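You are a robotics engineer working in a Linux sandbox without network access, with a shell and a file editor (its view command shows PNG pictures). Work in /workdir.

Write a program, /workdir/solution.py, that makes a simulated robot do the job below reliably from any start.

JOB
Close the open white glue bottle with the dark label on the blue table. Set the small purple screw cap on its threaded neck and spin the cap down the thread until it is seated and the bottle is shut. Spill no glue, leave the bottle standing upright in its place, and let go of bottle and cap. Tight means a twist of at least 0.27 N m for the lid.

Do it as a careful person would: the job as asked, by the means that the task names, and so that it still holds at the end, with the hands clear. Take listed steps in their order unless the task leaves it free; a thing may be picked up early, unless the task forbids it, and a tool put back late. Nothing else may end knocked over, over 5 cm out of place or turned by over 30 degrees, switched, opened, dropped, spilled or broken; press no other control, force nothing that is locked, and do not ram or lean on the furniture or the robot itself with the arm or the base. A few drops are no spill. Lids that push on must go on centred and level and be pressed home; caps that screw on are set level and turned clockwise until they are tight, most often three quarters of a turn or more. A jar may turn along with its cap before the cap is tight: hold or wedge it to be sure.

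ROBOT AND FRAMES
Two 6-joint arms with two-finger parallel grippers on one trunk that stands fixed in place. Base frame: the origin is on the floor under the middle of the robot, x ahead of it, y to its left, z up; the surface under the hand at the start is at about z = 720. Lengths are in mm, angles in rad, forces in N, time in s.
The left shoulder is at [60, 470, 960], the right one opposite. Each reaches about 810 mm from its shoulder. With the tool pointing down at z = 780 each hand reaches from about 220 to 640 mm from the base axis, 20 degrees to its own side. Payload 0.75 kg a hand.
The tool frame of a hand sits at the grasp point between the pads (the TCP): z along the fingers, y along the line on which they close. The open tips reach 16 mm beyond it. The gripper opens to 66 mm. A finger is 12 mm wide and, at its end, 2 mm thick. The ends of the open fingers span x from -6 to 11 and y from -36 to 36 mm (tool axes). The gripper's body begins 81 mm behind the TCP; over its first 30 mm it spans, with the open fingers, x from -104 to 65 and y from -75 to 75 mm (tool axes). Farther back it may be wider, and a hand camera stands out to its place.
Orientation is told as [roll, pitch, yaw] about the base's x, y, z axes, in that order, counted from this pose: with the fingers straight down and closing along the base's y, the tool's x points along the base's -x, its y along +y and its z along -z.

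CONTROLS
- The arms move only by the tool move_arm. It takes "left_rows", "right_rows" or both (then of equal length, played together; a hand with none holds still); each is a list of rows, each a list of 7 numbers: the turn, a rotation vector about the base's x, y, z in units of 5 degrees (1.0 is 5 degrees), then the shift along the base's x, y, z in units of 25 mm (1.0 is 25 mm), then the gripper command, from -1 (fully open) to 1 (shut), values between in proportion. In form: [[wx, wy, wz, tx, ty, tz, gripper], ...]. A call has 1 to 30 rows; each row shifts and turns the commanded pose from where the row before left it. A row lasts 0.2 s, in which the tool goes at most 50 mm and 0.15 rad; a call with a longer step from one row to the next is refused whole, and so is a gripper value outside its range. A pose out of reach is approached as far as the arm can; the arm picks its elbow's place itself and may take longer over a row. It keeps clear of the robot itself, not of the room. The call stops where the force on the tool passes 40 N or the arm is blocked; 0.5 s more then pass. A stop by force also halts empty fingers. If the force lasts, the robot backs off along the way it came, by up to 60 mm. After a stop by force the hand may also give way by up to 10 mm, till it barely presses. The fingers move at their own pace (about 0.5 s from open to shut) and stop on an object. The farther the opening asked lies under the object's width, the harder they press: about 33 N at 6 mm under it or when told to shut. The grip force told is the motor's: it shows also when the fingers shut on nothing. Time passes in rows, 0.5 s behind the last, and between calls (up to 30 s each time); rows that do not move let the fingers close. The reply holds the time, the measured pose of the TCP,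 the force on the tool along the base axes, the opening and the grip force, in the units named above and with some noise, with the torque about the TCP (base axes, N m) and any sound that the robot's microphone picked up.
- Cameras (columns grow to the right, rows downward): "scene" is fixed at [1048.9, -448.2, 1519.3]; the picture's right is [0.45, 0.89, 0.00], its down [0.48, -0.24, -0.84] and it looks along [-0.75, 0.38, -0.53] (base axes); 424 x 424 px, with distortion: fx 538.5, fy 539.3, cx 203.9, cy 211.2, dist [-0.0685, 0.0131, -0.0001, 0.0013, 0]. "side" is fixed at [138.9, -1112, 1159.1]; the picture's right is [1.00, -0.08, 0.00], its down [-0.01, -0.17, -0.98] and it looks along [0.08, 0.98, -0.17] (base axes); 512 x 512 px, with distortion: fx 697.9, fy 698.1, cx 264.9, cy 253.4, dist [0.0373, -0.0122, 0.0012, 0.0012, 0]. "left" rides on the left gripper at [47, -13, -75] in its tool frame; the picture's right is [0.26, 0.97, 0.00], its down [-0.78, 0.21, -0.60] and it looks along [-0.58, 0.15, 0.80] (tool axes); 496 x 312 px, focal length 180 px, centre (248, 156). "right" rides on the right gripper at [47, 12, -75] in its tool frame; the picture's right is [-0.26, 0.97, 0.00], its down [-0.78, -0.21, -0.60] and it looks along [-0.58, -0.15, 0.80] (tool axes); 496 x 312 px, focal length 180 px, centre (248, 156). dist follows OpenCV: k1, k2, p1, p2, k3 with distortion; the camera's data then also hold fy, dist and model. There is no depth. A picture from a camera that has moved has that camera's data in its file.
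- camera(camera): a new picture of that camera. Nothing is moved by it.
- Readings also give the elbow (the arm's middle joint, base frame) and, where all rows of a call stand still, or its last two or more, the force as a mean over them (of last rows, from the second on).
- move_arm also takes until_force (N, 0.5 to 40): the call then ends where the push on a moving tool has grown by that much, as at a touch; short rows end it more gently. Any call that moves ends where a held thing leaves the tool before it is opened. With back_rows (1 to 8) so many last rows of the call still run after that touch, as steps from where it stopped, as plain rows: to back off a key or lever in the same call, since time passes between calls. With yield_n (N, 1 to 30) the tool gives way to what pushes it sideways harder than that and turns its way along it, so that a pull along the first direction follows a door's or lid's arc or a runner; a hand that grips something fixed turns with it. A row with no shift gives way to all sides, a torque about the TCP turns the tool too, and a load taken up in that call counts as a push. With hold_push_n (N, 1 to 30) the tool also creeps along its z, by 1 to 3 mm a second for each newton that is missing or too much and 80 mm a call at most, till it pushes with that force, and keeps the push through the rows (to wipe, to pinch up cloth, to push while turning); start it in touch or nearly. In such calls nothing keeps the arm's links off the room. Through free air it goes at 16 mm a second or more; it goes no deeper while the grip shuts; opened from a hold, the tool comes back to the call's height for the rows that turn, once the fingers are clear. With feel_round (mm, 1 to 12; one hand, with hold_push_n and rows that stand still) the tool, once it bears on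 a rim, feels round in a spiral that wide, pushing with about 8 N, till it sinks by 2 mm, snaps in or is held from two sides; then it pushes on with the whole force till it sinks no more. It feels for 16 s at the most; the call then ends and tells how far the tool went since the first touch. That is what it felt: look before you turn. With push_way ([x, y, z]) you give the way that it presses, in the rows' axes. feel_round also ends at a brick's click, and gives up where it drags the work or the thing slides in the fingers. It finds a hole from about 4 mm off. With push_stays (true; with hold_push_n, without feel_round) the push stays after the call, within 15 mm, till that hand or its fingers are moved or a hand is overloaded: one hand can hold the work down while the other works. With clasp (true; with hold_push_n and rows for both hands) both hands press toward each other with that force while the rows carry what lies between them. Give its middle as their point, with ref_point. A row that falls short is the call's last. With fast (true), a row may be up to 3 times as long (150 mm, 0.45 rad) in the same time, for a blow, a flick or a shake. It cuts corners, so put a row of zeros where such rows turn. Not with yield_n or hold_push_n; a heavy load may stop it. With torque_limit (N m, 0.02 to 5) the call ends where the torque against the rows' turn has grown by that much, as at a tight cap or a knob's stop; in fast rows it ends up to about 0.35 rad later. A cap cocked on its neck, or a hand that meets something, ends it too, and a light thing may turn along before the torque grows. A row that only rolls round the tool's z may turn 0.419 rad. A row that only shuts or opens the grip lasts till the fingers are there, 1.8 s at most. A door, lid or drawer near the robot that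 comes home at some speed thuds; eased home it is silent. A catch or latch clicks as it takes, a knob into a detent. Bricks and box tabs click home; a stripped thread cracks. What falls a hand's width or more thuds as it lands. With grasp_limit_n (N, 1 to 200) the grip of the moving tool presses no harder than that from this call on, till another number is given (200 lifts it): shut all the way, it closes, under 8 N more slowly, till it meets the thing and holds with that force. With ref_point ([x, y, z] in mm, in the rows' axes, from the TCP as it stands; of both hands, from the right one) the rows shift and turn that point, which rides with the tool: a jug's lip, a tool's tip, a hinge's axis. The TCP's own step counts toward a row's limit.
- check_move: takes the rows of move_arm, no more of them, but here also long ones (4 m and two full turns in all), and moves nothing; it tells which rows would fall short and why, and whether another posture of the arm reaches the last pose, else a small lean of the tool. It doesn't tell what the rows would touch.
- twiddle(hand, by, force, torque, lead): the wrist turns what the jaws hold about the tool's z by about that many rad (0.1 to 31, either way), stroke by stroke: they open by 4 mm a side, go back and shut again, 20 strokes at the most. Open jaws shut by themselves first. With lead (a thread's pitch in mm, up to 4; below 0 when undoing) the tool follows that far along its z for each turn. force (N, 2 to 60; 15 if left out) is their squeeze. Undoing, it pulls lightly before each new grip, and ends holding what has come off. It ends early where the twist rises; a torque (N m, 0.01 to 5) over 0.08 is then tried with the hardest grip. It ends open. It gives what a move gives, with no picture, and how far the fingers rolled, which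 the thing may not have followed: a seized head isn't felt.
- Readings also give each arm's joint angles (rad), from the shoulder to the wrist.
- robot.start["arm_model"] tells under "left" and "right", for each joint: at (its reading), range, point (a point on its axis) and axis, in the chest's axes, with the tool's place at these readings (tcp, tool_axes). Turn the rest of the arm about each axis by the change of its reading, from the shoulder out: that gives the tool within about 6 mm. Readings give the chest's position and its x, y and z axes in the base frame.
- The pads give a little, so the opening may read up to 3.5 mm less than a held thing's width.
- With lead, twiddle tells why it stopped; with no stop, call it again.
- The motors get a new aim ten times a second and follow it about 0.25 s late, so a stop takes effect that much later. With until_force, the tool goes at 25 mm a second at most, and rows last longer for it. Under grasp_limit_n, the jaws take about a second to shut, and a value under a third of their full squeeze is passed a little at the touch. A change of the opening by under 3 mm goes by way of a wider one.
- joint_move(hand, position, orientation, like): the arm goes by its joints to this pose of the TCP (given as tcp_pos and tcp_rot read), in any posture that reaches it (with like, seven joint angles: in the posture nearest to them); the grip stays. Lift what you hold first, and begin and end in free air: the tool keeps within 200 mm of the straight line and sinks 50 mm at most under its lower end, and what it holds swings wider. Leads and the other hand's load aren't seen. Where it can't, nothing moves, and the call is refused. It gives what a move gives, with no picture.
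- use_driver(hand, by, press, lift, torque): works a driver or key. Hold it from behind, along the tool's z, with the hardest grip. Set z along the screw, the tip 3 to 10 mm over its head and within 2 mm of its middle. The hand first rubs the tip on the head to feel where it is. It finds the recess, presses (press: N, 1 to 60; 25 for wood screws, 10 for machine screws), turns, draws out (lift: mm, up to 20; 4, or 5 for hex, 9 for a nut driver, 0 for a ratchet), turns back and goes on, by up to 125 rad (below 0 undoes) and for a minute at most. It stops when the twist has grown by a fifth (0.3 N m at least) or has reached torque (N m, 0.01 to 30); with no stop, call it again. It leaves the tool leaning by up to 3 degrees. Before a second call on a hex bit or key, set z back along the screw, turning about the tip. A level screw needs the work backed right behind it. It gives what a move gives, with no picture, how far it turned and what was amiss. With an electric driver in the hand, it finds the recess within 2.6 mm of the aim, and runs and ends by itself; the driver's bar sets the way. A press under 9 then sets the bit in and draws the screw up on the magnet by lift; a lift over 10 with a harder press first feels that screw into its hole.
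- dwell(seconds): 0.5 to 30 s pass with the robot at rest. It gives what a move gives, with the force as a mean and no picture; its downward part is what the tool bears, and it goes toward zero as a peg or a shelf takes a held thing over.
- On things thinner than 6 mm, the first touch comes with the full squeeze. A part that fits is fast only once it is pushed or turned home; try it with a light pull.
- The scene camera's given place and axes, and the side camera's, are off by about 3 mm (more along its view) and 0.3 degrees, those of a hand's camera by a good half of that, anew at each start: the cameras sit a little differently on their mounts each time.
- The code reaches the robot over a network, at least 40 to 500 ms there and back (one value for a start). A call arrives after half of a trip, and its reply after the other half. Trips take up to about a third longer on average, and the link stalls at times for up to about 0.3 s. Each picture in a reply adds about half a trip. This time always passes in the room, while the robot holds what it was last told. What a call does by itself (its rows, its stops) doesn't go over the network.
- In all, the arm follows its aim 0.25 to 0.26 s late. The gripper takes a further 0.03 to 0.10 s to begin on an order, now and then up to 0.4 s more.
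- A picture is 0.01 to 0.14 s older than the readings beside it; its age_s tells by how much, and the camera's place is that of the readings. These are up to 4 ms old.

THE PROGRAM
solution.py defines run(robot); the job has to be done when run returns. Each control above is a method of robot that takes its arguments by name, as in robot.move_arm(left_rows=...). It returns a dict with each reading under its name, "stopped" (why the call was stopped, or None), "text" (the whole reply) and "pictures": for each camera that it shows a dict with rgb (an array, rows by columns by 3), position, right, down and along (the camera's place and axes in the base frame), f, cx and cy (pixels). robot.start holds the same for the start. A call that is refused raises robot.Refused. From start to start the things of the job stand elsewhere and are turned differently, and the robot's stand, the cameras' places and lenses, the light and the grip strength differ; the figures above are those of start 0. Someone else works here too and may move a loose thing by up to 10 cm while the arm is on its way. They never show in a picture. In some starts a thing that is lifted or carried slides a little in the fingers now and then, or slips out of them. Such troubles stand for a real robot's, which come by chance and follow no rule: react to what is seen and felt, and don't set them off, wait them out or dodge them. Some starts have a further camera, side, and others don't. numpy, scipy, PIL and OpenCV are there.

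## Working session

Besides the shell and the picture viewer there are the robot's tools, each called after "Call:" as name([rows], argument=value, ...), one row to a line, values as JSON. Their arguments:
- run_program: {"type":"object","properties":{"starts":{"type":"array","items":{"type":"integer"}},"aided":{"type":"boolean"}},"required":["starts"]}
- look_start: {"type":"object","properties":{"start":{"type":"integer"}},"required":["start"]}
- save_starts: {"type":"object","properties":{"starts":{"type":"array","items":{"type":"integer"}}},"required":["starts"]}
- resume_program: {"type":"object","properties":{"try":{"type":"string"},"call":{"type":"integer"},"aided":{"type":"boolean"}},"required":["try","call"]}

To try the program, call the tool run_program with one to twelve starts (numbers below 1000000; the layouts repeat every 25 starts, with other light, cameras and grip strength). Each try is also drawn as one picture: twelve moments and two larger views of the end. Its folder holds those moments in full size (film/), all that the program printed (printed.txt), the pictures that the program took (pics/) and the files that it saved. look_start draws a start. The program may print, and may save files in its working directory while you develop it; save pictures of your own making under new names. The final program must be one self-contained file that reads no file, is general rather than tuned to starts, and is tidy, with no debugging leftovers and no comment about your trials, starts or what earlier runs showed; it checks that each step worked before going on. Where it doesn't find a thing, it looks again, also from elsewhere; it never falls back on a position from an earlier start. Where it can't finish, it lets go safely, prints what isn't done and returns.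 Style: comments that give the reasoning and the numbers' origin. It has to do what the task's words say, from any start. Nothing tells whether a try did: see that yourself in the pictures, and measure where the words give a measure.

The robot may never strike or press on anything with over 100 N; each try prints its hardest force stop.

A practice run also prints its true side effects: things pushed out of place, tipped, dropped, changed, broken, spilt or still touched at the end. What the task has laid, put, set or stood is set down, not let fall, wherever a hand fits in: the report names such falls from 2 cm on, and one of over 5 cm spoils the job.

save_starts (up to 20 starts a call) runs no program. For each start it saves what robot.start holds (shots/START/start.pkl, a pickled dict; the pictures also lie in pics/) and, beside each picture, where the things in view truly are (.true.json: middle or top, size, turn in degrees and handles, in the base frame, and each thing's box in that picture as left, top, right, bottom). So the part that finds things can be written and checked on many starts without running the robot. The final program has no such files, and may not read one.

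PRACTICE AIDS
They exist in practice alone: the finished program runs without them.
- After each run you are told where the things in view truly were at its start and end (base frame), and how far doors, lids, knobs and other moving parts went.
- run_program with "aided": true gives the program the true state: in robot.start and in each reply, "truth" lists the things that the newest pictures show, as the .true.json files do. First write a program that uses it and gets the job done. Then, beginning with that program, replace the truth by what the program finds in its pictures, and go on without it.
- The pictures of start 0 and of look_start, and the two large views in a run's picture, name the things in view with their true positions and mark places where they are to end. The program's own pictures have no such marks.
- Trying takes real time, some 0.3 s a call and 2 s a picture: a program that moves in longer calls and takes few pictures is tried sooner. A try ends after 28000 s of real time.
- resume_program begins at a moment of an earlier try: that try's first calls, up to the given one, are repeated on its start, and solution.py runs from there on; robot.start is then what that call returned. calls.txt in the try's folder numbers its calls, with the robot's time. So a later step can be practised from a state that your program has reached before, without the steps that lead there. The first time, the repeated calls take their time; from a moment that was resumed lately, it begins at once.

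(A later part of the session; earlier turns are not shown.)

```bash
cd /workdir; cut -c1-230 runs/024_start14/out.txt | head -90
```

```text
FAULTS ['drag', 'dragtop', 'drag', 'missneck']
#22 33s calibrated 12 [125.7 251.7 364.6 383.2 200.6 320.5 324.6 331.5 353.8 179.2 272.6 288.6] [-0.6 -0.1  0.1  1.5 -0.2  3.6  1.4  0.1 -0.1 -0.7 -0.5  0.1] [ 0.7 -0.2 -0.  -1.8 -1.7  2.  -1.8  0.3 -0.2  1.   1.4  0.4]
#22 35s read
#22 35s read [ 85.3  87.5  70.   81.2   0.   75.   52.9 100.   88.9   0.   91.3 100. ] [25.7 55.2 33.  16.9  0.  15.9 26.5 10.8 23.7  0.  18.  18.9]
#22 35s read [ 0.   4.1  9.   0.   5.6  0.   5.6  5.6  0.   5.  11.2  0. ]
#22 35s read
#22 36s read [ 0.   3.5  0.  22.5  7.5  0.   0.  21.2  0.   0.  10.6 11.2]
#22 36s read
#22 36s read [ 0.   0.   0.   0.  22.5  0.  16.9  0.  16.7 11.2  0.   0. ]
#22 36s read [ 0.   3.8  0.  18.8 17.4  0.   0.  17.6  0.   0.  11.8 12.5] [ 0.   3.5  0.   0.   0.   0.   0.  15.9  0.   0.  15.9 20.8]
#22 37s read [ 0.  18.2  9.5  0.   6.2  0.   6.2 25.   0.  26.3 25.   0. ] [ 0.   9.   4.7  0.   0.   0.   0.  16.9  5.6  4.7  0.   0. ]
#22 37s read
#22 37s read
#22 37s read
#22 38s read [ 0.   8.6  0.   8.2 28.1 20.5  0.  11.2 23.3 16.9 11.2  0. ]
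#22 38s read [ 0.  15.   0.  19.3 28.1  0.   0.   0.   0.  16.9  0.   5.6]
#22 38s read
#22 39s read
#22 39s found bottle [460.1 177.  806.5] y38 t0.0 ERR [ 2.1 -2.   0.5] y-1 tt0 cap [412.4 -71.7 735.5] y-13 t0.0 ERR [ 2.4 -1.7  0.5] tt0
#22 43s hold [ 59.3  58.5  81.5  98.8 -88.  -43.3]
#29 68s see 2.09 bottle [460.5 176.9 806.8] y38 t0.0 ERR [ 2.5 -2.1  0.8] y-1 tt0
#30 step 108.11 | [467.  181.5 917. ] z [44.3 35.3] F -7 14 4 Tz -0.14 w 66.1 0.0 <410 -70 735 y180 t0> <458 179 806 y39 t0>
#34 74s see 1.90 bottle [460.6 176.9 806.8] y38 t0.0 ERR [ 2.6 -2.1  0.8] y-1 tt0
#35 step 60.78 | [467.  182.5 869.7] z [44.2 35.5] F -8 13 7 Tz 0.37 w 66.1 0.1 <410 -70 735 y180 t0> <458 179 806 y39 t0>
#39 78s see 1.64 bottle [460.6 176.9 806.9] y38 t0.0 ERR [ 2.6 -2.1  0.9] y-1 tt0
#40 step 13.02 | [466.3 182.4 821.9] z [44.3 35.4] F -8 13 7 Tz 0.35 w 66.1 0.1 <410 -70 735 y180 t0> <458 179 806 y39 t0>
#44 82s see 1.54 bottle [460.5 177.  806.8] y38 t0.0 ERR [ 2.5 -2.   0.8] y-1 tt0
#45 step 1.48 | [465.8 183.  808.9] z [44.3 35.4] F -8 13 8 Tz 0.36 w 66.1 0.0 <410 -70 735 y180 t0> <458 179 806 y39 t0>
#51 91s see 1.51 bottle [461.6 175.  807. ] y38 t0.0 ERR [ 1.6 -2.  -0. ] y1 tt1
#51 gripped | [466.6 181.3 808. ] z [44.4 35.2] F -2 2 4 Tz 0.33 w 38.8 26.9 <410 -70 735 y180 t0> <460 177 807 y37 t1>
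#51 91s work spot bottle [280.  -20.  806.5] y-111 t0.0 ERR [-180.  -197.    -0.5] y32 tt1
#56 leg 14.49 bottle [463.9 177.  807.2] y38 t0.3 ERR [ 1.9 -2.   0.2] y-0 tt0 | [466.2 180.9 822.4] z [44.4 35.2] F 2 -3 -4 Tz -0.4 w 39.5 28.6 <410 -70 735 y180 t0> <462 179 807 y38 t0>
#60 slid bottle [463.9 177.  807. ] y38 t0.2 ERR [ 1.9 -2.   0. ] y0 tt0 | [466.2 180.9 822.4] z [44.4 35.2] F 2 -3 -4 Tz -0.4 w 39.5 28.6 <410 -70 735 y180 t0> <462 179 807 y38 t0>
#62 set down bottle [464.2 176.8 806.5] y38 t0.0 ERR [ 2.2 -1.2 -0.5] y0 tt0 | [466.1 180.7 822.3] z [44.4 35.2] F -4 6 8 Tz 0.37 w 39.5 27.8 <410 -70 735 y180 t0> <462 178 807 y38 t0>
#65 let go | [465.9 180.4 821.6] z [44.3 35.3] F -4 10 7 Tz -0.21 w 63.3 0.1 <410 -70 735 y180 t0> <462 178 806 y38 t0>
#69 112s see 1.52 bottle [464.  176.5 806.8] y38 t0.0 ERR [ 2.  -1.5  0.8] y0 tt0
#74 116s see 1.53 bottle [464.  176.5 806.8] y38 t0.0 ERR [ 2.  -1.5  0.8] y0 tt0
#75 step 1.81 | [469.5 182.5 807.7] z [44.7 34.9] F -8 12 8 Tz 0.25 w 63.3 0.2 <410 -70 735 y180 t0> <462 178 806 y38 t0>
#81 126s see 1.52 bottle [464.8 175.6 806.9] y37 t0.0 ERR [ 1.8 -1.4 -0.1] y0 tt0
#81 gripped | [470.  182.3 807.8] z [44.6 35. ] F -8 10 8 Tz 0.04 w 38.8 26.6 <410 -70 735 y180 t0> <463 177 807 y37 t0>
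#81 126s work spot bottle [280.  -20.  806.5] y-112 t0.0 ERR [-183.  -197.    -0.5] y31 tt0
#86 leg 0.68 bottle [464.2 176.9 818.2] y37 t0.2 ERR [ 2.2 -2.1  0.2] y-0 tt0 | [469.3 183.2 818.8] z [44.7 34.9] F 9 -15 -15 Tz -0.16 w 38.8 27.0 <410 -70 735 y180 t0> <462 179 818 y37 t0>
   FAULT drag
   #87 EVENT glue bottle [462. 179. 818.] -> [461. 179. 806.] y 38.0 t 0 at t= 71.7
#93 leg 10.27 bottle [434.7 114.2 807.4] y-2 t0.9 ERR [ 2.7 -1.8  0.4] y-2 tt0 | [442.1 115.7 818.7] z [56.7  1.1] F 6 -10 -12 Tz 0.28 w 38.5 28.0 <410 -70 735 y180 t0> <432 116 807 y0 t0>
#97 slid bottle [434.1 114.4 807.1] y-2 t1.8 ERR [ 2.1 -0.6  0.1] y-2 tt0 | [442.1 115.7 818.7] z [56.7  1.1] F 6 -10 -12 Tz 0.28 w 38.5 28.0 <410 -70 735 y180 t0> <432 115 807 y0 t0>
#99 set down bottle [436.5 113.2 806.5] y-2 t0.0 ERR [ 0.5  0.2 -0.5] y-3 tt0 | [445.7 113.6 818.5] z [56.6  1.3] F -3 5 7 Tz 0.03 w 38.5 27.8 <410 -70 735 y180 t0> <436 113 807 y1 t0>
#102 let go | [445.9 113.5 818.3] z [56.7  1.1] F -1 2 4 Tz 0.12 w 62.6 0.0 <410 -70 735 y180 t0> <436 113 806 y1 t0>
#106 165s see 1.30 bottle [438.5 110.8 806.8] y-1 t0.0 ERR [ 2.5 -2.2  0.8] y-2 tt0
#111 169s see 1.32 bottle [438.5 110.8 806.8] y-1 t0.0 ERR [ 2.5 -2.2  0.8] y-2 tt0
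#112 step 1.33 | [446.4 111.1 807.6] z [56.7 -0.6] F -3 3 7 Tz 0.01 w 65.5 0.1 <410 -70 735 y180 t0> <436 113 806 y1 t0>
#118 180s see 1.16 bottle [438.5 109.8 806.8] y-2 t0.0 ERR [ 2.5 -2.2  0.8] y-1 tt0
#118 gripped | [446.7 111.7 805.9] z [56.7 -0.7] F 0 -0 4 Tz -0.07 w 38.5 27.4 <410 -70 735 y180 t0> <436 112 806 y-1 t0>
#118 180s work spot bottle [280.  -20.  806.5] y-112 t0.0 ERR [-156.  -132.     0.5] y69 tt0
#123 leg 0.71 bottle [437.5 111.2 814.1] y-2 t0.3 ERR [ 2.5 -1.8  0.1] y-1 tt1 | [446.  112.9 812.9] z [56.6 -0.5] F 5 -11 -16 Tz 0.09 w 38.5 26.6 <410 -70 735 y180 t0> <435 113 814 y-1 t1>
   FAULT drag
   #124 EVENT glue bottle [435. 113. 814.] -> [435. 112. 806.] y 0.0 t 0 at t= 93.6
#130 leg 9.37 bottle [386.9  66.9 807.1] y-36 t0.3 ERR [ 2.9 -2.1  0.1] y-0 tt0 | [394.2  63.  815.7] z [ 45.1 -34.3] F 4 -7 -7 Tz 0.0 w 38.5 27.8 <410 -70 735 y180 t0> <384 69 807 y-36 t0>
#134 slid bottle [386.7  67.  807.1] y-36 t0.9 ERR [ 2.7 -2.   0.1] y-0 tt0 | [394.2  63.  815.7] z [ 45.1 -34.3] F 4 -7 -7 Tz 0.0 w 38.5 27.8 <410 -70 735 y180 t0> <384 69 807 y-36 t0>
#136 set down bottle [387.1  65.7 806.5] y-36 t0.0 ERR [ 2.1 -1.3 -0.5] y-0 tt0 | [395.   61.7 815.5] z [ 45.2 -34.2] F -4 9 10 Tz -0.04 w 38.5 27.7 <410 -70 735 y180 t0> <385 67 807 y-36 t0>
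#139 let go | [395.   61.3 814.9] z [ 45.3 -34.1] F -2 6 9 Tz -0.13 w 62.3 0.0 <410 -70 735 y180 t0> <385 67 806 y-36 t0>
#143 216s see 1.46 bottle [387.7  65.3 806.6] y-35 t0.0 ERR [ 2.7 -1.7  0.6] y1 tt0
#148 220s see 1.47 bottle [387.7  65.3 806.6] y-35 t0.0 ERR [ 2.7 -1.7  0.6] y1 tt0
#149 step 0.91 | [394.   60.6 808. ] z [ 46.7 -32.2] F -4 7 9 Tz -0.11 w 66.1 0.0 <410 -70 735 y180 t0> <385 67 806 y-36 t0>
#155 230s see 1.09 bottle [387.2  64.1 806.6] y-37 t0.0 ERR [ 3.2 -1.9 -0.4] y-0 tt1
#155 gripped | [393.7  60.  807.9] z [ 46.6 -32.3] F -1 4 8 Tz -0.1 w 38.8 27.5 <410 -70 735 y180 t0> <384 66 807 y-37 t1>
Could not go on: there is no place where both hands can work.
#159 243s see 1.10 bottle [387.2  63.9 806.6] y-37 t0.0 ERR [ 3.2 -1.1 -0.4] y-0 tt1
#163 253s by top left bottle [460.1 177.  806.5] y38 t0.0 ERR [ 75.1 111.    0.5] y75 tt0
#169 262s see 2.71 bottle [386.5  64.6 806.8] y-37 t0.0 ERR [ 1.5 -1.4  0.8] y0 tt0
#170 step 51.42 | [386.8  64.4 937.4] z [ 0.  -0.1] F 16 -22 2 Tz -0.02 w 65.5 0.1 <410 -70 735 y180 t0> <385 66 806 y-37 t0>
#174 267s see 2.69 bottle [386.4  64.6 806.8] y-37 t0.0 ERR [ 1.4 -1.4  0.8] y0 tt0
#175 step 27.54 | [387.3  64.6 913.5] z [ 0.2 -0.2] F 2 -3 5 Tz 0.03 w 65.5 0.1 <410 -70 735 y180 t0> <385 66 806 y-37 t0>
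#179 272s see 2.67 bottle [386.5  64.8 806.6] y-37 t0.0 ERR [ 1.5 -1.2  0.6] y0 tt0
#180 step 6.65 | [387.7  64.5 892.5] z [ 0.2 -0.2] F 2 -4 6 Tz 0.0 w 65.5 0.2 <410 -70 735 y180 t0> <385 66 806 y-37 t0>
#184 277s see 2.59 bottle [386.8  64.8 806.4] y-37 t0.0 ERR [ 1.8 -1.2  0.4] y-0 tt0
#185 step 0.44 | [386.9  65.2 886.1] z [ 0.2 -0.2] F 2 -3 6 Tz -0.02 w 65.5 0.0 <410 -70 735 y180 t0> <385 66 806 y-37 t0>
#191 288s see 2.46 bottle [386.1  65.3 806.3] y-38 t0.0 ERR [ 2.1 -1.7 -0.7] y0 tt0
#191 gripped | [385.7  65.9 880.8] z [-0.3  0.5] F 2 -3 5 Tz -0.01 w 23.1 26.9 <410 -70 735 y180 t0> <384 67 807 y-38 t0>
#196 leg 16.33 bottle [386.5  64.9 808. ] y-40 t0.4 ERR [ 1.5 -1.1  0. ] y1 tt0 | [386.5  64.6 898.4] z [ 0.3 -0.1] F 9 -12 -5 Tz 0.02 w 23.1 28.3 <410 -70 735 y180 t0> <385 66 808 y-41 t0>
#200 slid bottle [386.5  64.8 807.7] y-40 t0.3 ERR [ 1.5 -1.2 -0.3] y1 tt0 | [386.5  64.6 898.4] z [ 0.3 -0.1] F 9 -12 -5 Tz 0.02 w 23.1 28.3 <410 -70 735 y180 t0> <385 66 808 y-41 t0>
#202 set down bottle [386.3  64.4 806.5] y-40 t0.0 ERR [ 2.3  0.4 -0.5] y1 tt0 | [385.8  62.2 897.2] z [ 0.3 -0.3] F 3 -6 11 Tz 0.04 w 23.1 27.9 <410 -70 735 y180 t0> <384 64 807 y-41 t0>
#205 let go | [386.1  62.2 896.3] z [ 0.2 -0.3] F 0 -0 5 Tz 0.0 w 46.9 0.0 <410 -70 735 y180 t0> <383 64 806 y-41 t0>
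#209 310s see 2.66 bottle [385.4  62.5 806.5] y-40 t0.0 ERR [ 2.4 -1.5  0.5] y1 tt0
#210 312s by top left bottle [460.1 177.  806.5] y38 t0.0 ERR [ 77.1 113.    0.5] y79 tt0
#216 318s see 2.80 bottle [385.6  62.3 807.1] y-40 t0.0 ERR [ 2.6 -1.7  1.1] y1 tt0
#217 step 48.23 | [386.3  61.9 934.2] z [0.1 0. ] F 3 -3 6 Tz -0.05 w 66.1 0.1 <410 -70 735 y180 t0> <383 64 806 y-41 t0>
#221 322s see 2.77 bottle [385.5  62.4 806.9] y-40 t0.0 ERR [ 2.5 -1.6  0.9] y1 tt0
#222 step 27.16 | [386.4  61.8 913.1] z [-0.  -0.1] F 2 -4 5 Tz -0.04 w 66.1 0.0 <410 -70 735 y180 t0> <383 64 806 y-41 t0>
#226 328s see 2.67 bottle [385.2  62.4 806.9] y-40 t0.0 ERR [ 2.2 -1.6  0.9] y1 tt0
```

```bash
cd /workdir; cat src/p2.py
```

```text
# ---------------------------------------------------------------- the arms

JOINTS = [0, 1, 3, 4, 5, 6]     # the third of the seven readings is a dummy
OPEN = 66.0
# A joint only moves once its command is this far (rad) from it, down and up in its reading: friction sets the
# band's width and sag its middle. Measured as command less reading after slow moves each way.
LEAD = np.array([[-3, -10, -13, -2, -4, -3], [2.5, 6, 1, 3, 2, 3]]) / 1000
# The shoulder bears the arm, so its band grows with each mm that the wrist is out, and with the bottle's weight.
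LEAD_PER_MM, LEAD_LADEN = np.array([-0.075, -0.026]) / 1000, np.array([-11, -3]) / 1000
# The big joints' bands are refined from each miss, at these rates and by no more than this.
LEAD_LEARNING, LEAD_SPREAD = np.array([0.3, 0.7, 0.3, 0, 0, 0]), np.array([1.5, 14, 5, 0, 0, 0]) / 1000
# The links reach 606 mm to the wrist. Nearer to that, friction alone can read as the 40 N that stop a move.
WRIST_REACH = 580.0
# The hand as balls (x, y, z, radius in tool axes): rail, own camera, the second camera housing, wrist.
HAND_BALLS = np.array([(x, y, -90, 17) for x in (-15, 10) for y in (-62, -40, -14, 14, 40, 62)]
                      + [(48, 8, -81, 15), (48, -8, -81, 15), (-88, 8, -120, 28), (-88, -8, -120, 28)]
                      + [(-50, 0, -130, 18), (-5, 0, -122, 33), (0, 0, -160, 33), (0, 0, -200, 33)], float)
# One finger, with y counted from its pad.
FINGER_BALLS = np.array([(0, 1, 10, 6), (0, 2, -3, 8), (7, 5, -22, 9), (-7, 5, -22, 9),
                         (15, 12, -52, 14), (-15, 12, -52, 14)], float)


class Link:
    """The robot, and its newest readings."""

    def __init__(self, robot):
        self.robot, self.start, self.last = robot, robot.start, robot.start
        self.arms = {side: Arm(self, side) for side in ("left", "right")}

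    def call(self, name, **arguments):
        reply = getattr(self.robot, name)(**arguments)
        if "t" in reply:
            self.last = reply
        return reply

    def view(self, camera):
        return View(camera, self.call("camera", camera=camera)["pictures"][camera])


class Arm:
    """One arm. `q` are joint angles as read; poses are true ones, as far as `errors` knows how the readings are off."""

    def __init__(self, link, side):
        self.link, self.side = link, side
        model = link.start["arm_model"][side]
        _, shoulder, elbow, _, wrist, _ = np.array(model["point"])[JOINTS]
        self.shoulder = shoulder + link.start["chest position"]
        self.upper, self.fore, self.hand = length(elbow - shoulder), length(wrist - elbow), length(model["tcp"] - wrist)
        # The elbow sits ahead of the upper arm's line by this angle, and the left arm counts its rolls the other way.
        self.kink = np.arcsin((elbow - shoulder) @ np.cross(model["axis"][1], UP) / self.upper) - model["at"][1]
        sense = np.sign(model["axis"][0][2])
        self.senses = np.array([sense, 1, 1, sense, 1, sense])
        self.range = np.array(model["range"])[JOINTS]
        self.mount = self.read_pose().inverse() @ View(side, link.start["pictures"][side]).told
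        self.errors = np.zeros(len(ERROR_SPREAD))
        self.opening = OPEN
        self.laden = False
        self.lead_change = np.zeros_like(LEAD)
        self.aim = self.joints()    # the motors' command, which is never read back: we keep count of it

    def reading(self, name):
        return self.link.last[f"{self.side}_{name}"]

    def read_pose(self):
        axes = Rotation.from_euler("xyz", self.reading("tcp_rot")).as_matrix() @ tool_axes(0, 90 * DEG)
        return Pose(self.reading("tcp_pos"), axes)

    def chain(self, q):
        """The tool's pose as it would be read at these angles, the elbow and the wrist."""
        waist, shoulder, bend, twist, nod, roll = q * self.senses
        swing = turn(waist * UP)
        elbow = self.shoulder + swing @ turn([0, shoulder + self.kink, 0])[:, 2] * self.upper
        forearm = swing @ turn([0, shoulder + bend, 0])
        wrist = elbow + forearm[:, 2] * self.fore
        R = forearm @ turn(twist * UP) @ turn([0, nod, 0]) @ turn(roll * UP)
        return Pose(wrist + R[:, 2] * self.hand, R), elbow, wrist

    def invert(self, pose):
        """The two sets of angles, with the wrist bent either way, that read as this pose."""
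        x, y, z = pose.p - self.hand * pose.z - self.shoulder
        cosine = (x * x + y * y + z * z - self.upper ** 2 - self.fore ** 2) / (2 * self.upper * self.fore)
        waist, bend = np.arctan2(y, x), np.arccos(np.clip(cosine, -1, 1))
        lean = np.arctan2(np.hypot(x, y), z) - np.arctan2(np.sin(bend), self.upper / self.fore + np.cos(bend))
        M = (turn(waist * UP) @ turn([0, lean + bend, 0])).T @ pose.R
        nod = np.arccos(np.clip(M[2, 2], -1, 1))
        return [self.senses * [waist, lean - self.kink, bend + self.kink, np.arctan2(way * M[1, 2], way * M[0, 2]),
                               way * nod, np.arctan2(way * M[2, 1], -way * M[2, 0])] for way in (1, -1)]

    def joints(self):
        """The pose is read more finely than the angles, so they are taken from it."""
        read = np.array(self.reading("joint angles"))[JOINTS]
        return min(self.invert(self.read_pose()), key=lambda q: length(q - read))

    def pose_at(self, q, errors=None):
        errors = self.errors if errors is None else errors
        return self.chain(q + errors[:6])[0].shifted(errors[6:9])

    def pose(self):
        return self.pose_at(self.joints())

    def camera_at(self, q, errors=None):
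        errors = self.errors if errors is None else errors
        return self.pose_at(q, errors) @ self.mount.plus(errors[9:])

    def postures(self, goal):
        return [q - self.errors[:6] for q in self.invert(goal.shifted(-self.errors[6:9]))]

    def solve(self, goal, near):
        return min(self.postures(goal), key=lambda q: length(q - near))

    def stretch(self, pose):
        return length(pose.p - self.hand * pose.z - self.shoulder)

    def ease(self, q):
        """0 at a joint's end, at the straight wrist (where two joints line up) or at full stretch; over 1 well clear."""
        reach = self.upper + self.fore
        return min(np.min([q - self.range[:, 0], self.range[:, 1] - q]) / 0.12, abs(q[4]) / 0.3,
                   (reach - self.stretch(self.pose_at(q))) / (reach - WRIST_REACH))

    def raised(self, pose, height):
        """The same pose at another height, drawn in toward the shoulder where the arm is too short for it."""
        pose = pose.shifted((height - pose.p[2]) * UP)
        x, y, z = pose.p - self.hand * pose.z - self.shoulder
        excess = np.hypot(x, y) - np.sqrt((WRIST_REACH - 8) ** 2 - z * z)
        return pose.shifted(-max(excess, 0) * unit(np.array([x, y, 0])))

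    def way_up(self, hand):
        """From a grip: up till the fingers are free, and on till the whole hand is 55 mm above the bottle."""
        free, top = (110, 1000) if hand.z[2] > -0.3 else (50, 965)      # a level hand, a steep one
        return [self.raised(hand, max(hand.p[2], min(height, top))) for height in (hand.p[2] + free, top)]

    def balls(self, q, opening=OPEN):
        """The arm as balls; the fingers' come first."""
        tool, elbow, wrist = self.chain(q + self.errors[:6])
        finger = FINGER_BALLS + [0, opening / 2, 0, 0]
        hand = np.vstack([finger, finger * [1, -1, 1, 1], HAND_BALLS])
        links = np.vstack([np.linspace(wrist, elbow, 8)[1:], np.linspace(elbow, self.shoulder, 7)[1:-2]])
        return np.c_[np.vstack([tool @ hand[:, :3], links]) + self.errors[6:9], np.r_[hand[:, 3], [30] * len(links)]]

    def look(self):
        view = self.link.view(self.side)
        view.q = self.joints()
        view.pose = self.camera_at(view.q)
        return view

    def line(self, goals, step=25.0, start=None):
        """Joint angles along straight lines through the goals, `step` mm (or as many quarter degrees) apart."""
        q = self.joints() if start is None else start
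        origin, path = self.pose_at(q), []
        for goal in goals:
            way = goal.minus(origin)
            count = int(max(length(way[:3]), 4 * length(way[3:]) / DEG) / step) + 1
            for share in np.arange(1, count + 1) / count:
                q = self.solve(origin.toward(goal, share), q)
                path.append(q)
            origin = goal
        return path

    def row(self, step=np.zeros(6)):
        return [*map(float, step[3:] / (5 * DEG)), *map(float, step[:3] / 25), 1 - 2 * self.opening / OPEN]

    def play(self, rows, **options):
        """Runs rows, with a still one behind them since the arm trails. Tells what stopped them, if anything."""
        rows = rows + [self.row()]
        for first in range(0, len(rows), 30):
            stopped = self.link.call("move_arm", **{self.side + "_rows": rows[first:first + 30]}, **options)["stopped"]
            if stopped or "feel_round" in options:
                self.recount()
                return stopped
        return None

    def recount(self):
        """A stop resets both arms' commands to where they are; the idle one keeps what makes up for its sag."""
        for arm in self.link.arms.values():
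            arm.aim = arm.joints() + (arm is not self) * arm.band(arm.joints()).mean(0)

    def command(self, aims, **options):
        """Takes the motors' command through these angles."""
        rows = []
        for aim in aims:
            step = self.chain(aim)[0].minus(self.chain(self.aim)[0])
            parts = int(max(length(step[:3]) / 48, length(step[3:]) / 0.145)) + 1
            rows += [self.row(step / parts)] * parts
            self.aim = aim
        return self.play(rows, **options)

    def band(self, q):
        band = LEAD + self.lead_change
        band[:, 1] += LEAD_PER_MM * length((self.chain(q)[2] - self.shoulder)[:2]) + LEAD_LADEN * self.laden
        return band

    def follow(self, path, touching=False):
        """Takes the joints themselves through these angles, by leading each past its friction."""
        before = self.joints()
        lead, travel, aims = self.aim - before, np.zeros(6), []
        for q in path:
            travel = np.where((q - before) * travel < 0, 0, travel) + q - before
            driven = np.array([-travel, travel]) > 0.0012       # less is under one count of the encoders
            band = self.band(q)
            lead = np.select(driven, band, lead.clip(*band))
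            aims.append(q + lead)
            before = q
        stopped = self.command(aims)
        if not (stopped or touching):
            self.lead_change += LEAD_LEARNING * driven * (before - self.joints())
            self.lead_change = self.lead_change.clip(-LEAD_SPREAD, LEAD_SPREAD)
        return stopped

    def go(self, *goals, step=25.0, touching=False):
        return self.follow(self.line(goals, step), touching)

    def settle(self, goal, within):
        """Corrects a small miss, and tells what is left of it."""
        for _ in range(3):
            if goal.off(self.pose()) < within or self.go(goal, step=10):
                break
        return goal.off(self.pose())

    def swing(self, q):
        """Goes by the joints, in free air. Unlike rows, this gets safely past the straight wrist."""
        pose = self.chain(q)[0]
        angles = Rotation.from_matrix(pose.R @ tool_axes(0, 90 * DEG).T).as_euler("xyz")
        stopped = self.link.call("joint_move", hand=self.side, position=pose.p.tolist(), orientation=angles.tolist(),
                                 like=np.insert(q, 2, 0.0).tolist())["stopped"]
        self.aim = min(self.invert(pose), key=lambda aim: length(aim - self.joints()))
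        if stopped:
            self.recount()
        return stopped

    def grip(self, opening, force=200):
        self.opening = opening
        self.play([self.row()], grasp_limit_n=force)

    def holds(self, width):
        """Whether the shut fingers stand on a thing of this width. The pads give, and it may sit a little askew."""
        return self.opening == 0 and width - 6 < self.reading("gripper_width") < width + 3

    def pinch(self, width):
        """Shuts gently first, so that the thing is centred and not knocked, then firmly."""
        self.grip(0, 7)
        self.grip(0)
        return self.holds(width)

    def set_down(self, end):
        """Lowers what is held till it bears on the table. The hand's height is known to about 1.5 mm."""
        self.go(end.shifted(4 * UP), step=6)
        self.go(end.shifted(-1.5 * UP), step=3, touching=True)

    def let_go(self):
        """Opens a little first, so that a leaning thing is still guided while it rights itself."""
        if self.opening == 0:
            self.laden, width = False, self.reading("gripper_width")
            self.follow([self.joints()])        # takes back any push, so that the hand won't spring
            for more in (6, 24):
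                self.grip(min(width + more, OPEN))

    def withdraw(self):
        self.let_go()
        way = self.way_up(self.pose())
        if way[-1].p[2] > self.pose().p[2] + 15 and self.go(*way, step=14) and self.go(way[-1], step=8):
            raise GiveUp(f"the {self.side} hand is caught on something")
```

```bash
cd /workdir; cat kin.py; cat rooms.py; cat mk.sh; cat src/tail.py; cat src/tail_fault.py
```

```text
"""Kinematic stand-in: perfect arms and eyes, to exercise the planning logic."""
from rooms import *
import core
class World:
    def __init__(s,name,rng,move,verbose=False):
        s.link,s.room,s.b,s.c=room_of(name); s.rng=rng; s.move=dict(move); s.held={}; s.log=[]; s.on=False; s.home=s.b; s.hits={}; s.verbose=verbose
        s.q={a.side:a.joints() for a in s.link.arms.values()}; s.w={k:66. for k in s.q}
    def say(s,t):
        s.log.append(t)
        if s.verbose: print('   ',t,flush=True)
    def shove(s,what):
        d=s.move.pop(what,None)
        if d is None: return
        for _ in range(100):
            a=s.rng.uniform(0,7); v=s.rng.uniform(30,d)*np.array([np.cos(a),np.sin(a),0])
            b,c=(s.b.shifted(v),s.c) if what[0]=='b' else (s.b,s.c.shifted(v))
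            if what=='fall':
                c=upright(s.b.p+v,0,15); k=s.rng.integers(3); c=c.turned(k*np.pi/2*np.array([np.cos(a*9),np.sin(a*9),0]))
            B,C=placed(BOTTLE_BALLS,b),placed(CAP_BALLS,c); X=B if what[0]=='b' else C
            if gap_between(B,C)>10 and s.room.has_spot(X) and all(gap_between(X,a.balls(s.q[a.side]))>0 for a in s.link.arms.values()): break
        s.b,s.c=b,c
        if what[0]=='b': s.home=b
        s.say('%s->%s'%(what,(b if what[0]=='b' else c).p[:2].round())+(' z%.0f'%c.z[2] if what=='fall' else ''))
    def put(s,arm,q):
        s.q[arm.side]=np.array(q); P=arm.pose_at(q)
        if arm.side in s.held:
            k,G=s.held[arm.side]; setattr(s,k,P@G)
            if k=='c' and P.p[2]>930 and 'fall' in s.move: s.held.pop(arm.side); s.w[arm.side]=0; s.shove('fall')
        if s.on: s.c=s.b@Pose([0,0,163],np.eye(3))
        A=arm.balls(q,s.w[arm.side]); o=[a for a in s.link.arms.values() if a is not arm][0]
        for k,g in dict(room=s.room.gap(A),arms=gap_between(A,o.balls(s.q[o.side],s.w[o.side])),bottle=gap_between(A[FINGERS:],placed(BOTTLE_BALLS,s.b)),cap=gap_between(A[FINGERS:],placed(CAP_BALLS,s.c))+5).items():
            if g<0:
                import inspect; k+=':'+arm.side[0]+':'+'<'.join([f.function for f in inspect.stack(0) if f.function not in('put','follow','go','run','trial','<module>')][:3]); s.hits[k]=round(min(g,s.hits.get(k,0)))
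def trial(name,seed,move,verbose=False):
    W=World(name,np.random.default_rng(seed),move,verbose)
    class A(Arm):
        def joints(a): return W.q[a.side]
        def reading(a,n): return W.w[a.side] if n=='gripper_width' else [0,0,.1]
        def follow(a,path,touching=False):
            for q in path: W.put(a,q)
            a.aim=a.joints()
        def swing(a,q): a.follow(np.linspace(a.joints(),q,12))
        def grip(a,opening,force=200):
            a.opening=opening; P=a.pose(); l=W.b.inverse()@P.p
            if opening:
                k=W.held.pop(a.side,[0])[0]; W.w[a.side]=opening
                if k=='b': W.b=stood(W.b)
                if k=='c':
                    W.on=W.c.p[2]>850
                    if not W.on: W.c=Pose([*W.c.p[:2],735],W.c.R); W.say('cap put %s z%.0f by %s'%(W.c.p[:2].round(),W.c.z[2],a.side[0]))
            elif length(P.p-W.c.p)<15 and not W.on: W.held[a.side]=('c',P.inverse()@W.c); W.w[a.side]=28.5
            elif length(l[:2])<15: W.held[a.side]=('b',P.inverse()@W.b); W.w[a.side]=40 if l[2]<130 else 28.5 if W.on else 23
            else: W.w[a.side]=0
    class J(Job):
        def views(j): return []
        def survey(j):
            W.shove('b0'); W.shove('c0')
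            for a in j.arms.values(): W.q[a.side]=a.postures(j.high_pose(a,*SURVEY[-1]))[0]
            j.bottle,j.cap=W.b,W.c; return W.room
        def screw(j): j.turner.withdraw(); j.tight=W.on
        def grip_cap(j,*a): W.shove('c1'); return Job.grip_cap(j,*a)
        def grip_bottle(j,*a): W.shove('b1'); return Job.grip_bottle(j,*a)
        def see_neck(j,v): return W.b
    A.look=lambda a: None
    core.confirm_bottle=lambda v,g,*a,**k:(W.b,1) if W.b.off(g)<20 else (None,0)
    core.confirm_cap=lambda v,g,*a,**k:(W.c,1) if length(W.c.p-g.p)<15 else (None,0)
    core.read_cap=lambda v,p:(W.c,1) if length(W.c.p-p)<15 else (None,0)
    core.find_bottle=lambda v:W.b; core.find_cap=lambda v:W.c
    def note(*a,**k):
        if a[0] in('by top','work spot'): W.say('%s %s y%.0f'%(' '.join(a),k['bottle'].p[:2].round(),k['bottle'].yaw/DEG))
    core.note=note
    for a in W.link.arms.values(): a.__class__=A
    core.Link=lambda robot: W.link
    W.link.robot.Refused=type('Refused',(Exception,),{})
    core.Job=J; core.print=W.say; t=time.time(); core.run(W.link.robot)
    ok=W.on and W.b.off(W.home)<15
    print('OK  ' if ok else 'FAIL',name[4:],seed,'%.0fs'%(time.time()-t),W.hits or '','; '.join(W.log[:-1]),flush=True)
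if __name__=='__main__':
    names=[f[6:-4] for f in sorted(glob.glob('rooms/*'))]
    kind=sys.argv[1]; a,b=map(int,sys.argv[2:4])
    for seed in range(a,b): trial(names[seed%len(names)],seed,{kind:180 if kind=='fall' else 100},len(sys.argv)>4)
from mkcapset import *
import os
def room_of(name):
    f='rooms/%s.pkl'%name
    if not os.path.exists(f):
        os.makedirs('rooms',exist_ok=True)
        V,T,P=pickle.load(open('sets/%s.pkl'%name,'rb'))[0]; V=[fat(v) for v in V]
        L,link,arms=load('runs/'+name)
        b=upright(T['glue bottle']['centre'],T['glue bottle']['yaw']*DEG); c=upright(T['lid']['centre'],0,15)
        r=Room(V,b,c); r.free=r.free.astype(np.float32)
        pickle.dump((L[0][2],[a.errors for a in arms.values()],r.__dict__,b,c),open(f,'wb'))
    st,E,rd,b,c=pickle.load(open(f,'rb'))
    class R: start=st
    link=Link(R)
    for a,e in zip(link.arms.values(),E): a.errors=e
    r=Room.__new__(Room); r.__dict__=rd
    return link,r,b,c
if __name__=='__main__':
    for f in sorted(glob.glob('sets/01[34]*')): room_of(f[5:-4])
#!/bin/bash
cd /workdir; cat src/p1.py src/p2.py src/p3a.py src/p3b.py src/p4.py src/p5.py > src/core.py; echo "def note(*a,**k): pass" >> src/core.py; cat src/core.py ${1:-src/tail.py} > solution.py; python3 -c "import solution"; python3 -m pyflakes src/core.py 2>/dev/null

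import sys,time; sys.path.insert(0,'/workdir/src')
from dev import devrun
ROBOT=None; T0=time.time()
def note(*a,arm=None,**k):
    o=''
    for n,name,h in(('bottle','glue bottle',86.5),('cap','lid',0)):
        if n in k:
            P=k[n];t=ROBOT.truth(name)
            if P is None:o+=' %s None'%n+(' true %s'%t['centre'] if t else '');continue
            c=P@[0,0,h];o+=' %s %s y%.0f t%.1f'%(n,c,P.yaw/DEG,P.tilt/DEG)
            if t:o+=' ERR %s'%(c-t['centre'])+(' y%.0f'%wrap(P.yaw/DEG-t['yaw'],180) if h else '')+' tt%d'%t['tilt']
    s=' '.join('%.2f'%x if isinstance(x,float) else str(x) for x in a)+o
    if arm: ROBOT.show(arm,s+' |')
    else: print('#%d %.0fs'%(len(ROBOT.log)-1,time.time()-T0),s)
real_run=run
def main(robot):
    global ROBOT; ROBOT=robot
    real_run(robot)
def run(robot): devrun(main,robot)

import sys,time; sys.path.insert(0,'/workdir/src')
from dev import devrun
ROBOT=None; T0=time.time()
def note(*a,arm=None,**k):
    o=''
    for n,name,h in(('bottle','glue bottle',86.5),('cap','lid',0)):
        if n in k:
            P=k[n];t=ROBOT.truth(name)
            if P is None:o+=' %s None'%n+(' true %s'%t['centre'] if t else '');continue
            c=P@[0,0,h];o+=' %s %s y%.0f t%.1f'%(n,c,P.yaw/DEG,P.tilt/DEG)
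            if t:o+=' ERR %s'%(c-t['centre'])+(' y%.0f'%wrap(P.yaw/DEG-t['yaw'],180) if h else '')+' tt%d'%t['tilt']
    s=' '.join('%.2f'%x if isinstance(x,float) else str(x) for x in a)+o
    if arm: ROBOT.show(arm,s+' |')
    else: print('#%d %.0fs'%(len(ROBOT.log)-1,time.time()-T0),s)
real_run=run
def main(robot):
    global ROBOT; ROBOT=robot
    real_run(robot)
def run(robot): devrun(main,robot)

def spoil(job,invert):
    plan=job.planners[0]; avoid=[swollen(placed(BOTTLE_BALLS,job.bottle),10)]
    for k in range(5):
        t=time.time(); arm,hand,above,poses=plan.cap_step(job.cap,job.bottle) if k else next(plan.cap_tips(job.cap,avoid)); note('plan',time.time()-t,arm.side,hand.z,poses[-1].z,poses[-1].p)
        job.watch(job.other(arm),job.cap.p)
        job.see_cap=lambda covered: Job.see_cap(job,True)
        held=job.grip_cap(arm,hand,above); del job.see_cap
        if held and not arm.go(*poses[:-1],step=15) and arm.holds(CAP_WIDTH):
            job.cap=cap_in(poses[-1],held); arm.set_down(job.cap@held.inverse()); note('down',job.cap.z,arm=arm)
        want=job.cap.z*(1 if k else -1)
        arm.withdraw(); note('up',arm=arm); job.watch(arm,job.cap.p); job.seek_cap()
        if not lies(job.cap) or not invert: break
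        if job.cap.z@want<0: job.cap=job.cap.turned(np.pi*UP)

import fcntl
def pop_fault():
    with open('/workdir/faults.txt','r+') as f:
        fcntl.flock(f,fcntl.LOCK_EX); L=f.read().split('\n'); f.seek(0); f.truncate(); f.write('\n'.join(L[1:])); return L[0].split()
plain_run=real_run
def faulty(robot):
    F=pop_fault(); print('FAULTS',F)
    def due(name):
        if name in F: F.remove(name); print('   FAULT',name); return True
    def drop(arm): arm.grip(50); arm.grip(0)
    go=Arm.go; survey=Job.survey; ready=Job.ready_cap
    def go2(arm,*goals,**k):
        if arm.holds(CAP_WIDTH) and arm.side=='right' and not arm.laden:
            z=arm.pose().p[2]
            if z<760 and goals[-1].p[2]>900 and due('droplow'): go(arm,goals[0]); drop(arm); return 'dropped'
            if z>940 and goals[-1].p[2]>940 and due('drophigh'): go(arm,arm.pose().toward(goals[0],.3)); drop(arm); return 'dropped'
            if 935<z<955 and goals[-1].p[2]<935 and due('dropneck'): drop(arm); return 'dropped'
            if 910<z<925 and k.get('touching') and due('dropenter'): drop(arm); return 'dropped'
        if arm.laden and k.get('step')==9 and due('slipbottle'):
            go(arm,goals[0]); arm.grip(66); go(arm,arm.pose().shifted(-55*arm.pose().z)); arm.grip(0); return 'dropped'
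        if arm.laden and k.get('step')==9 and length(goals[-1].p-arm.pose().p)>35 and due('drag' if arm.pose().z[2]>-.3 else 'dragtop'):
            arm.grip(arm.reading('gripper_width')+5); arm.grip(0); return go(arm,*[g.shifted(-2*UP) for g in goals],**k)
        if arm.holds(CAP_WIDTH) and 910<arm.pose().p[2]<928 and k.get('touching') and due('missneck'):
            d=2.5*arm.pose().R[:,0]; go(arm,arm.pose().shifted(d)); return go(arm,goals[0].shifted(d),**k)
        return go(arm,*goals,**k)
    def survey2(job):
        room=survey(job)
        if due('movebottle'): job.bottle=upright(job.bottle.p+[-30,-50,0],job.bottle.yaw+.3)
        if due('nudgebottle'): job.bottle=upright(job.bottle.p+25*job.bottle.R[:,0],job.bottle.yaw)
        if due('movecap'): job.cap=job.cap.shifted([-40,-50,0])
        return room
    def ready2(job):
        if due('invert'): spoil(job,True)
        ready(job)
    Arm.go=go2; Job.survey=survey2; Job.ready_cap=ready2
    plain_run(robot)
real_run=faulty
```

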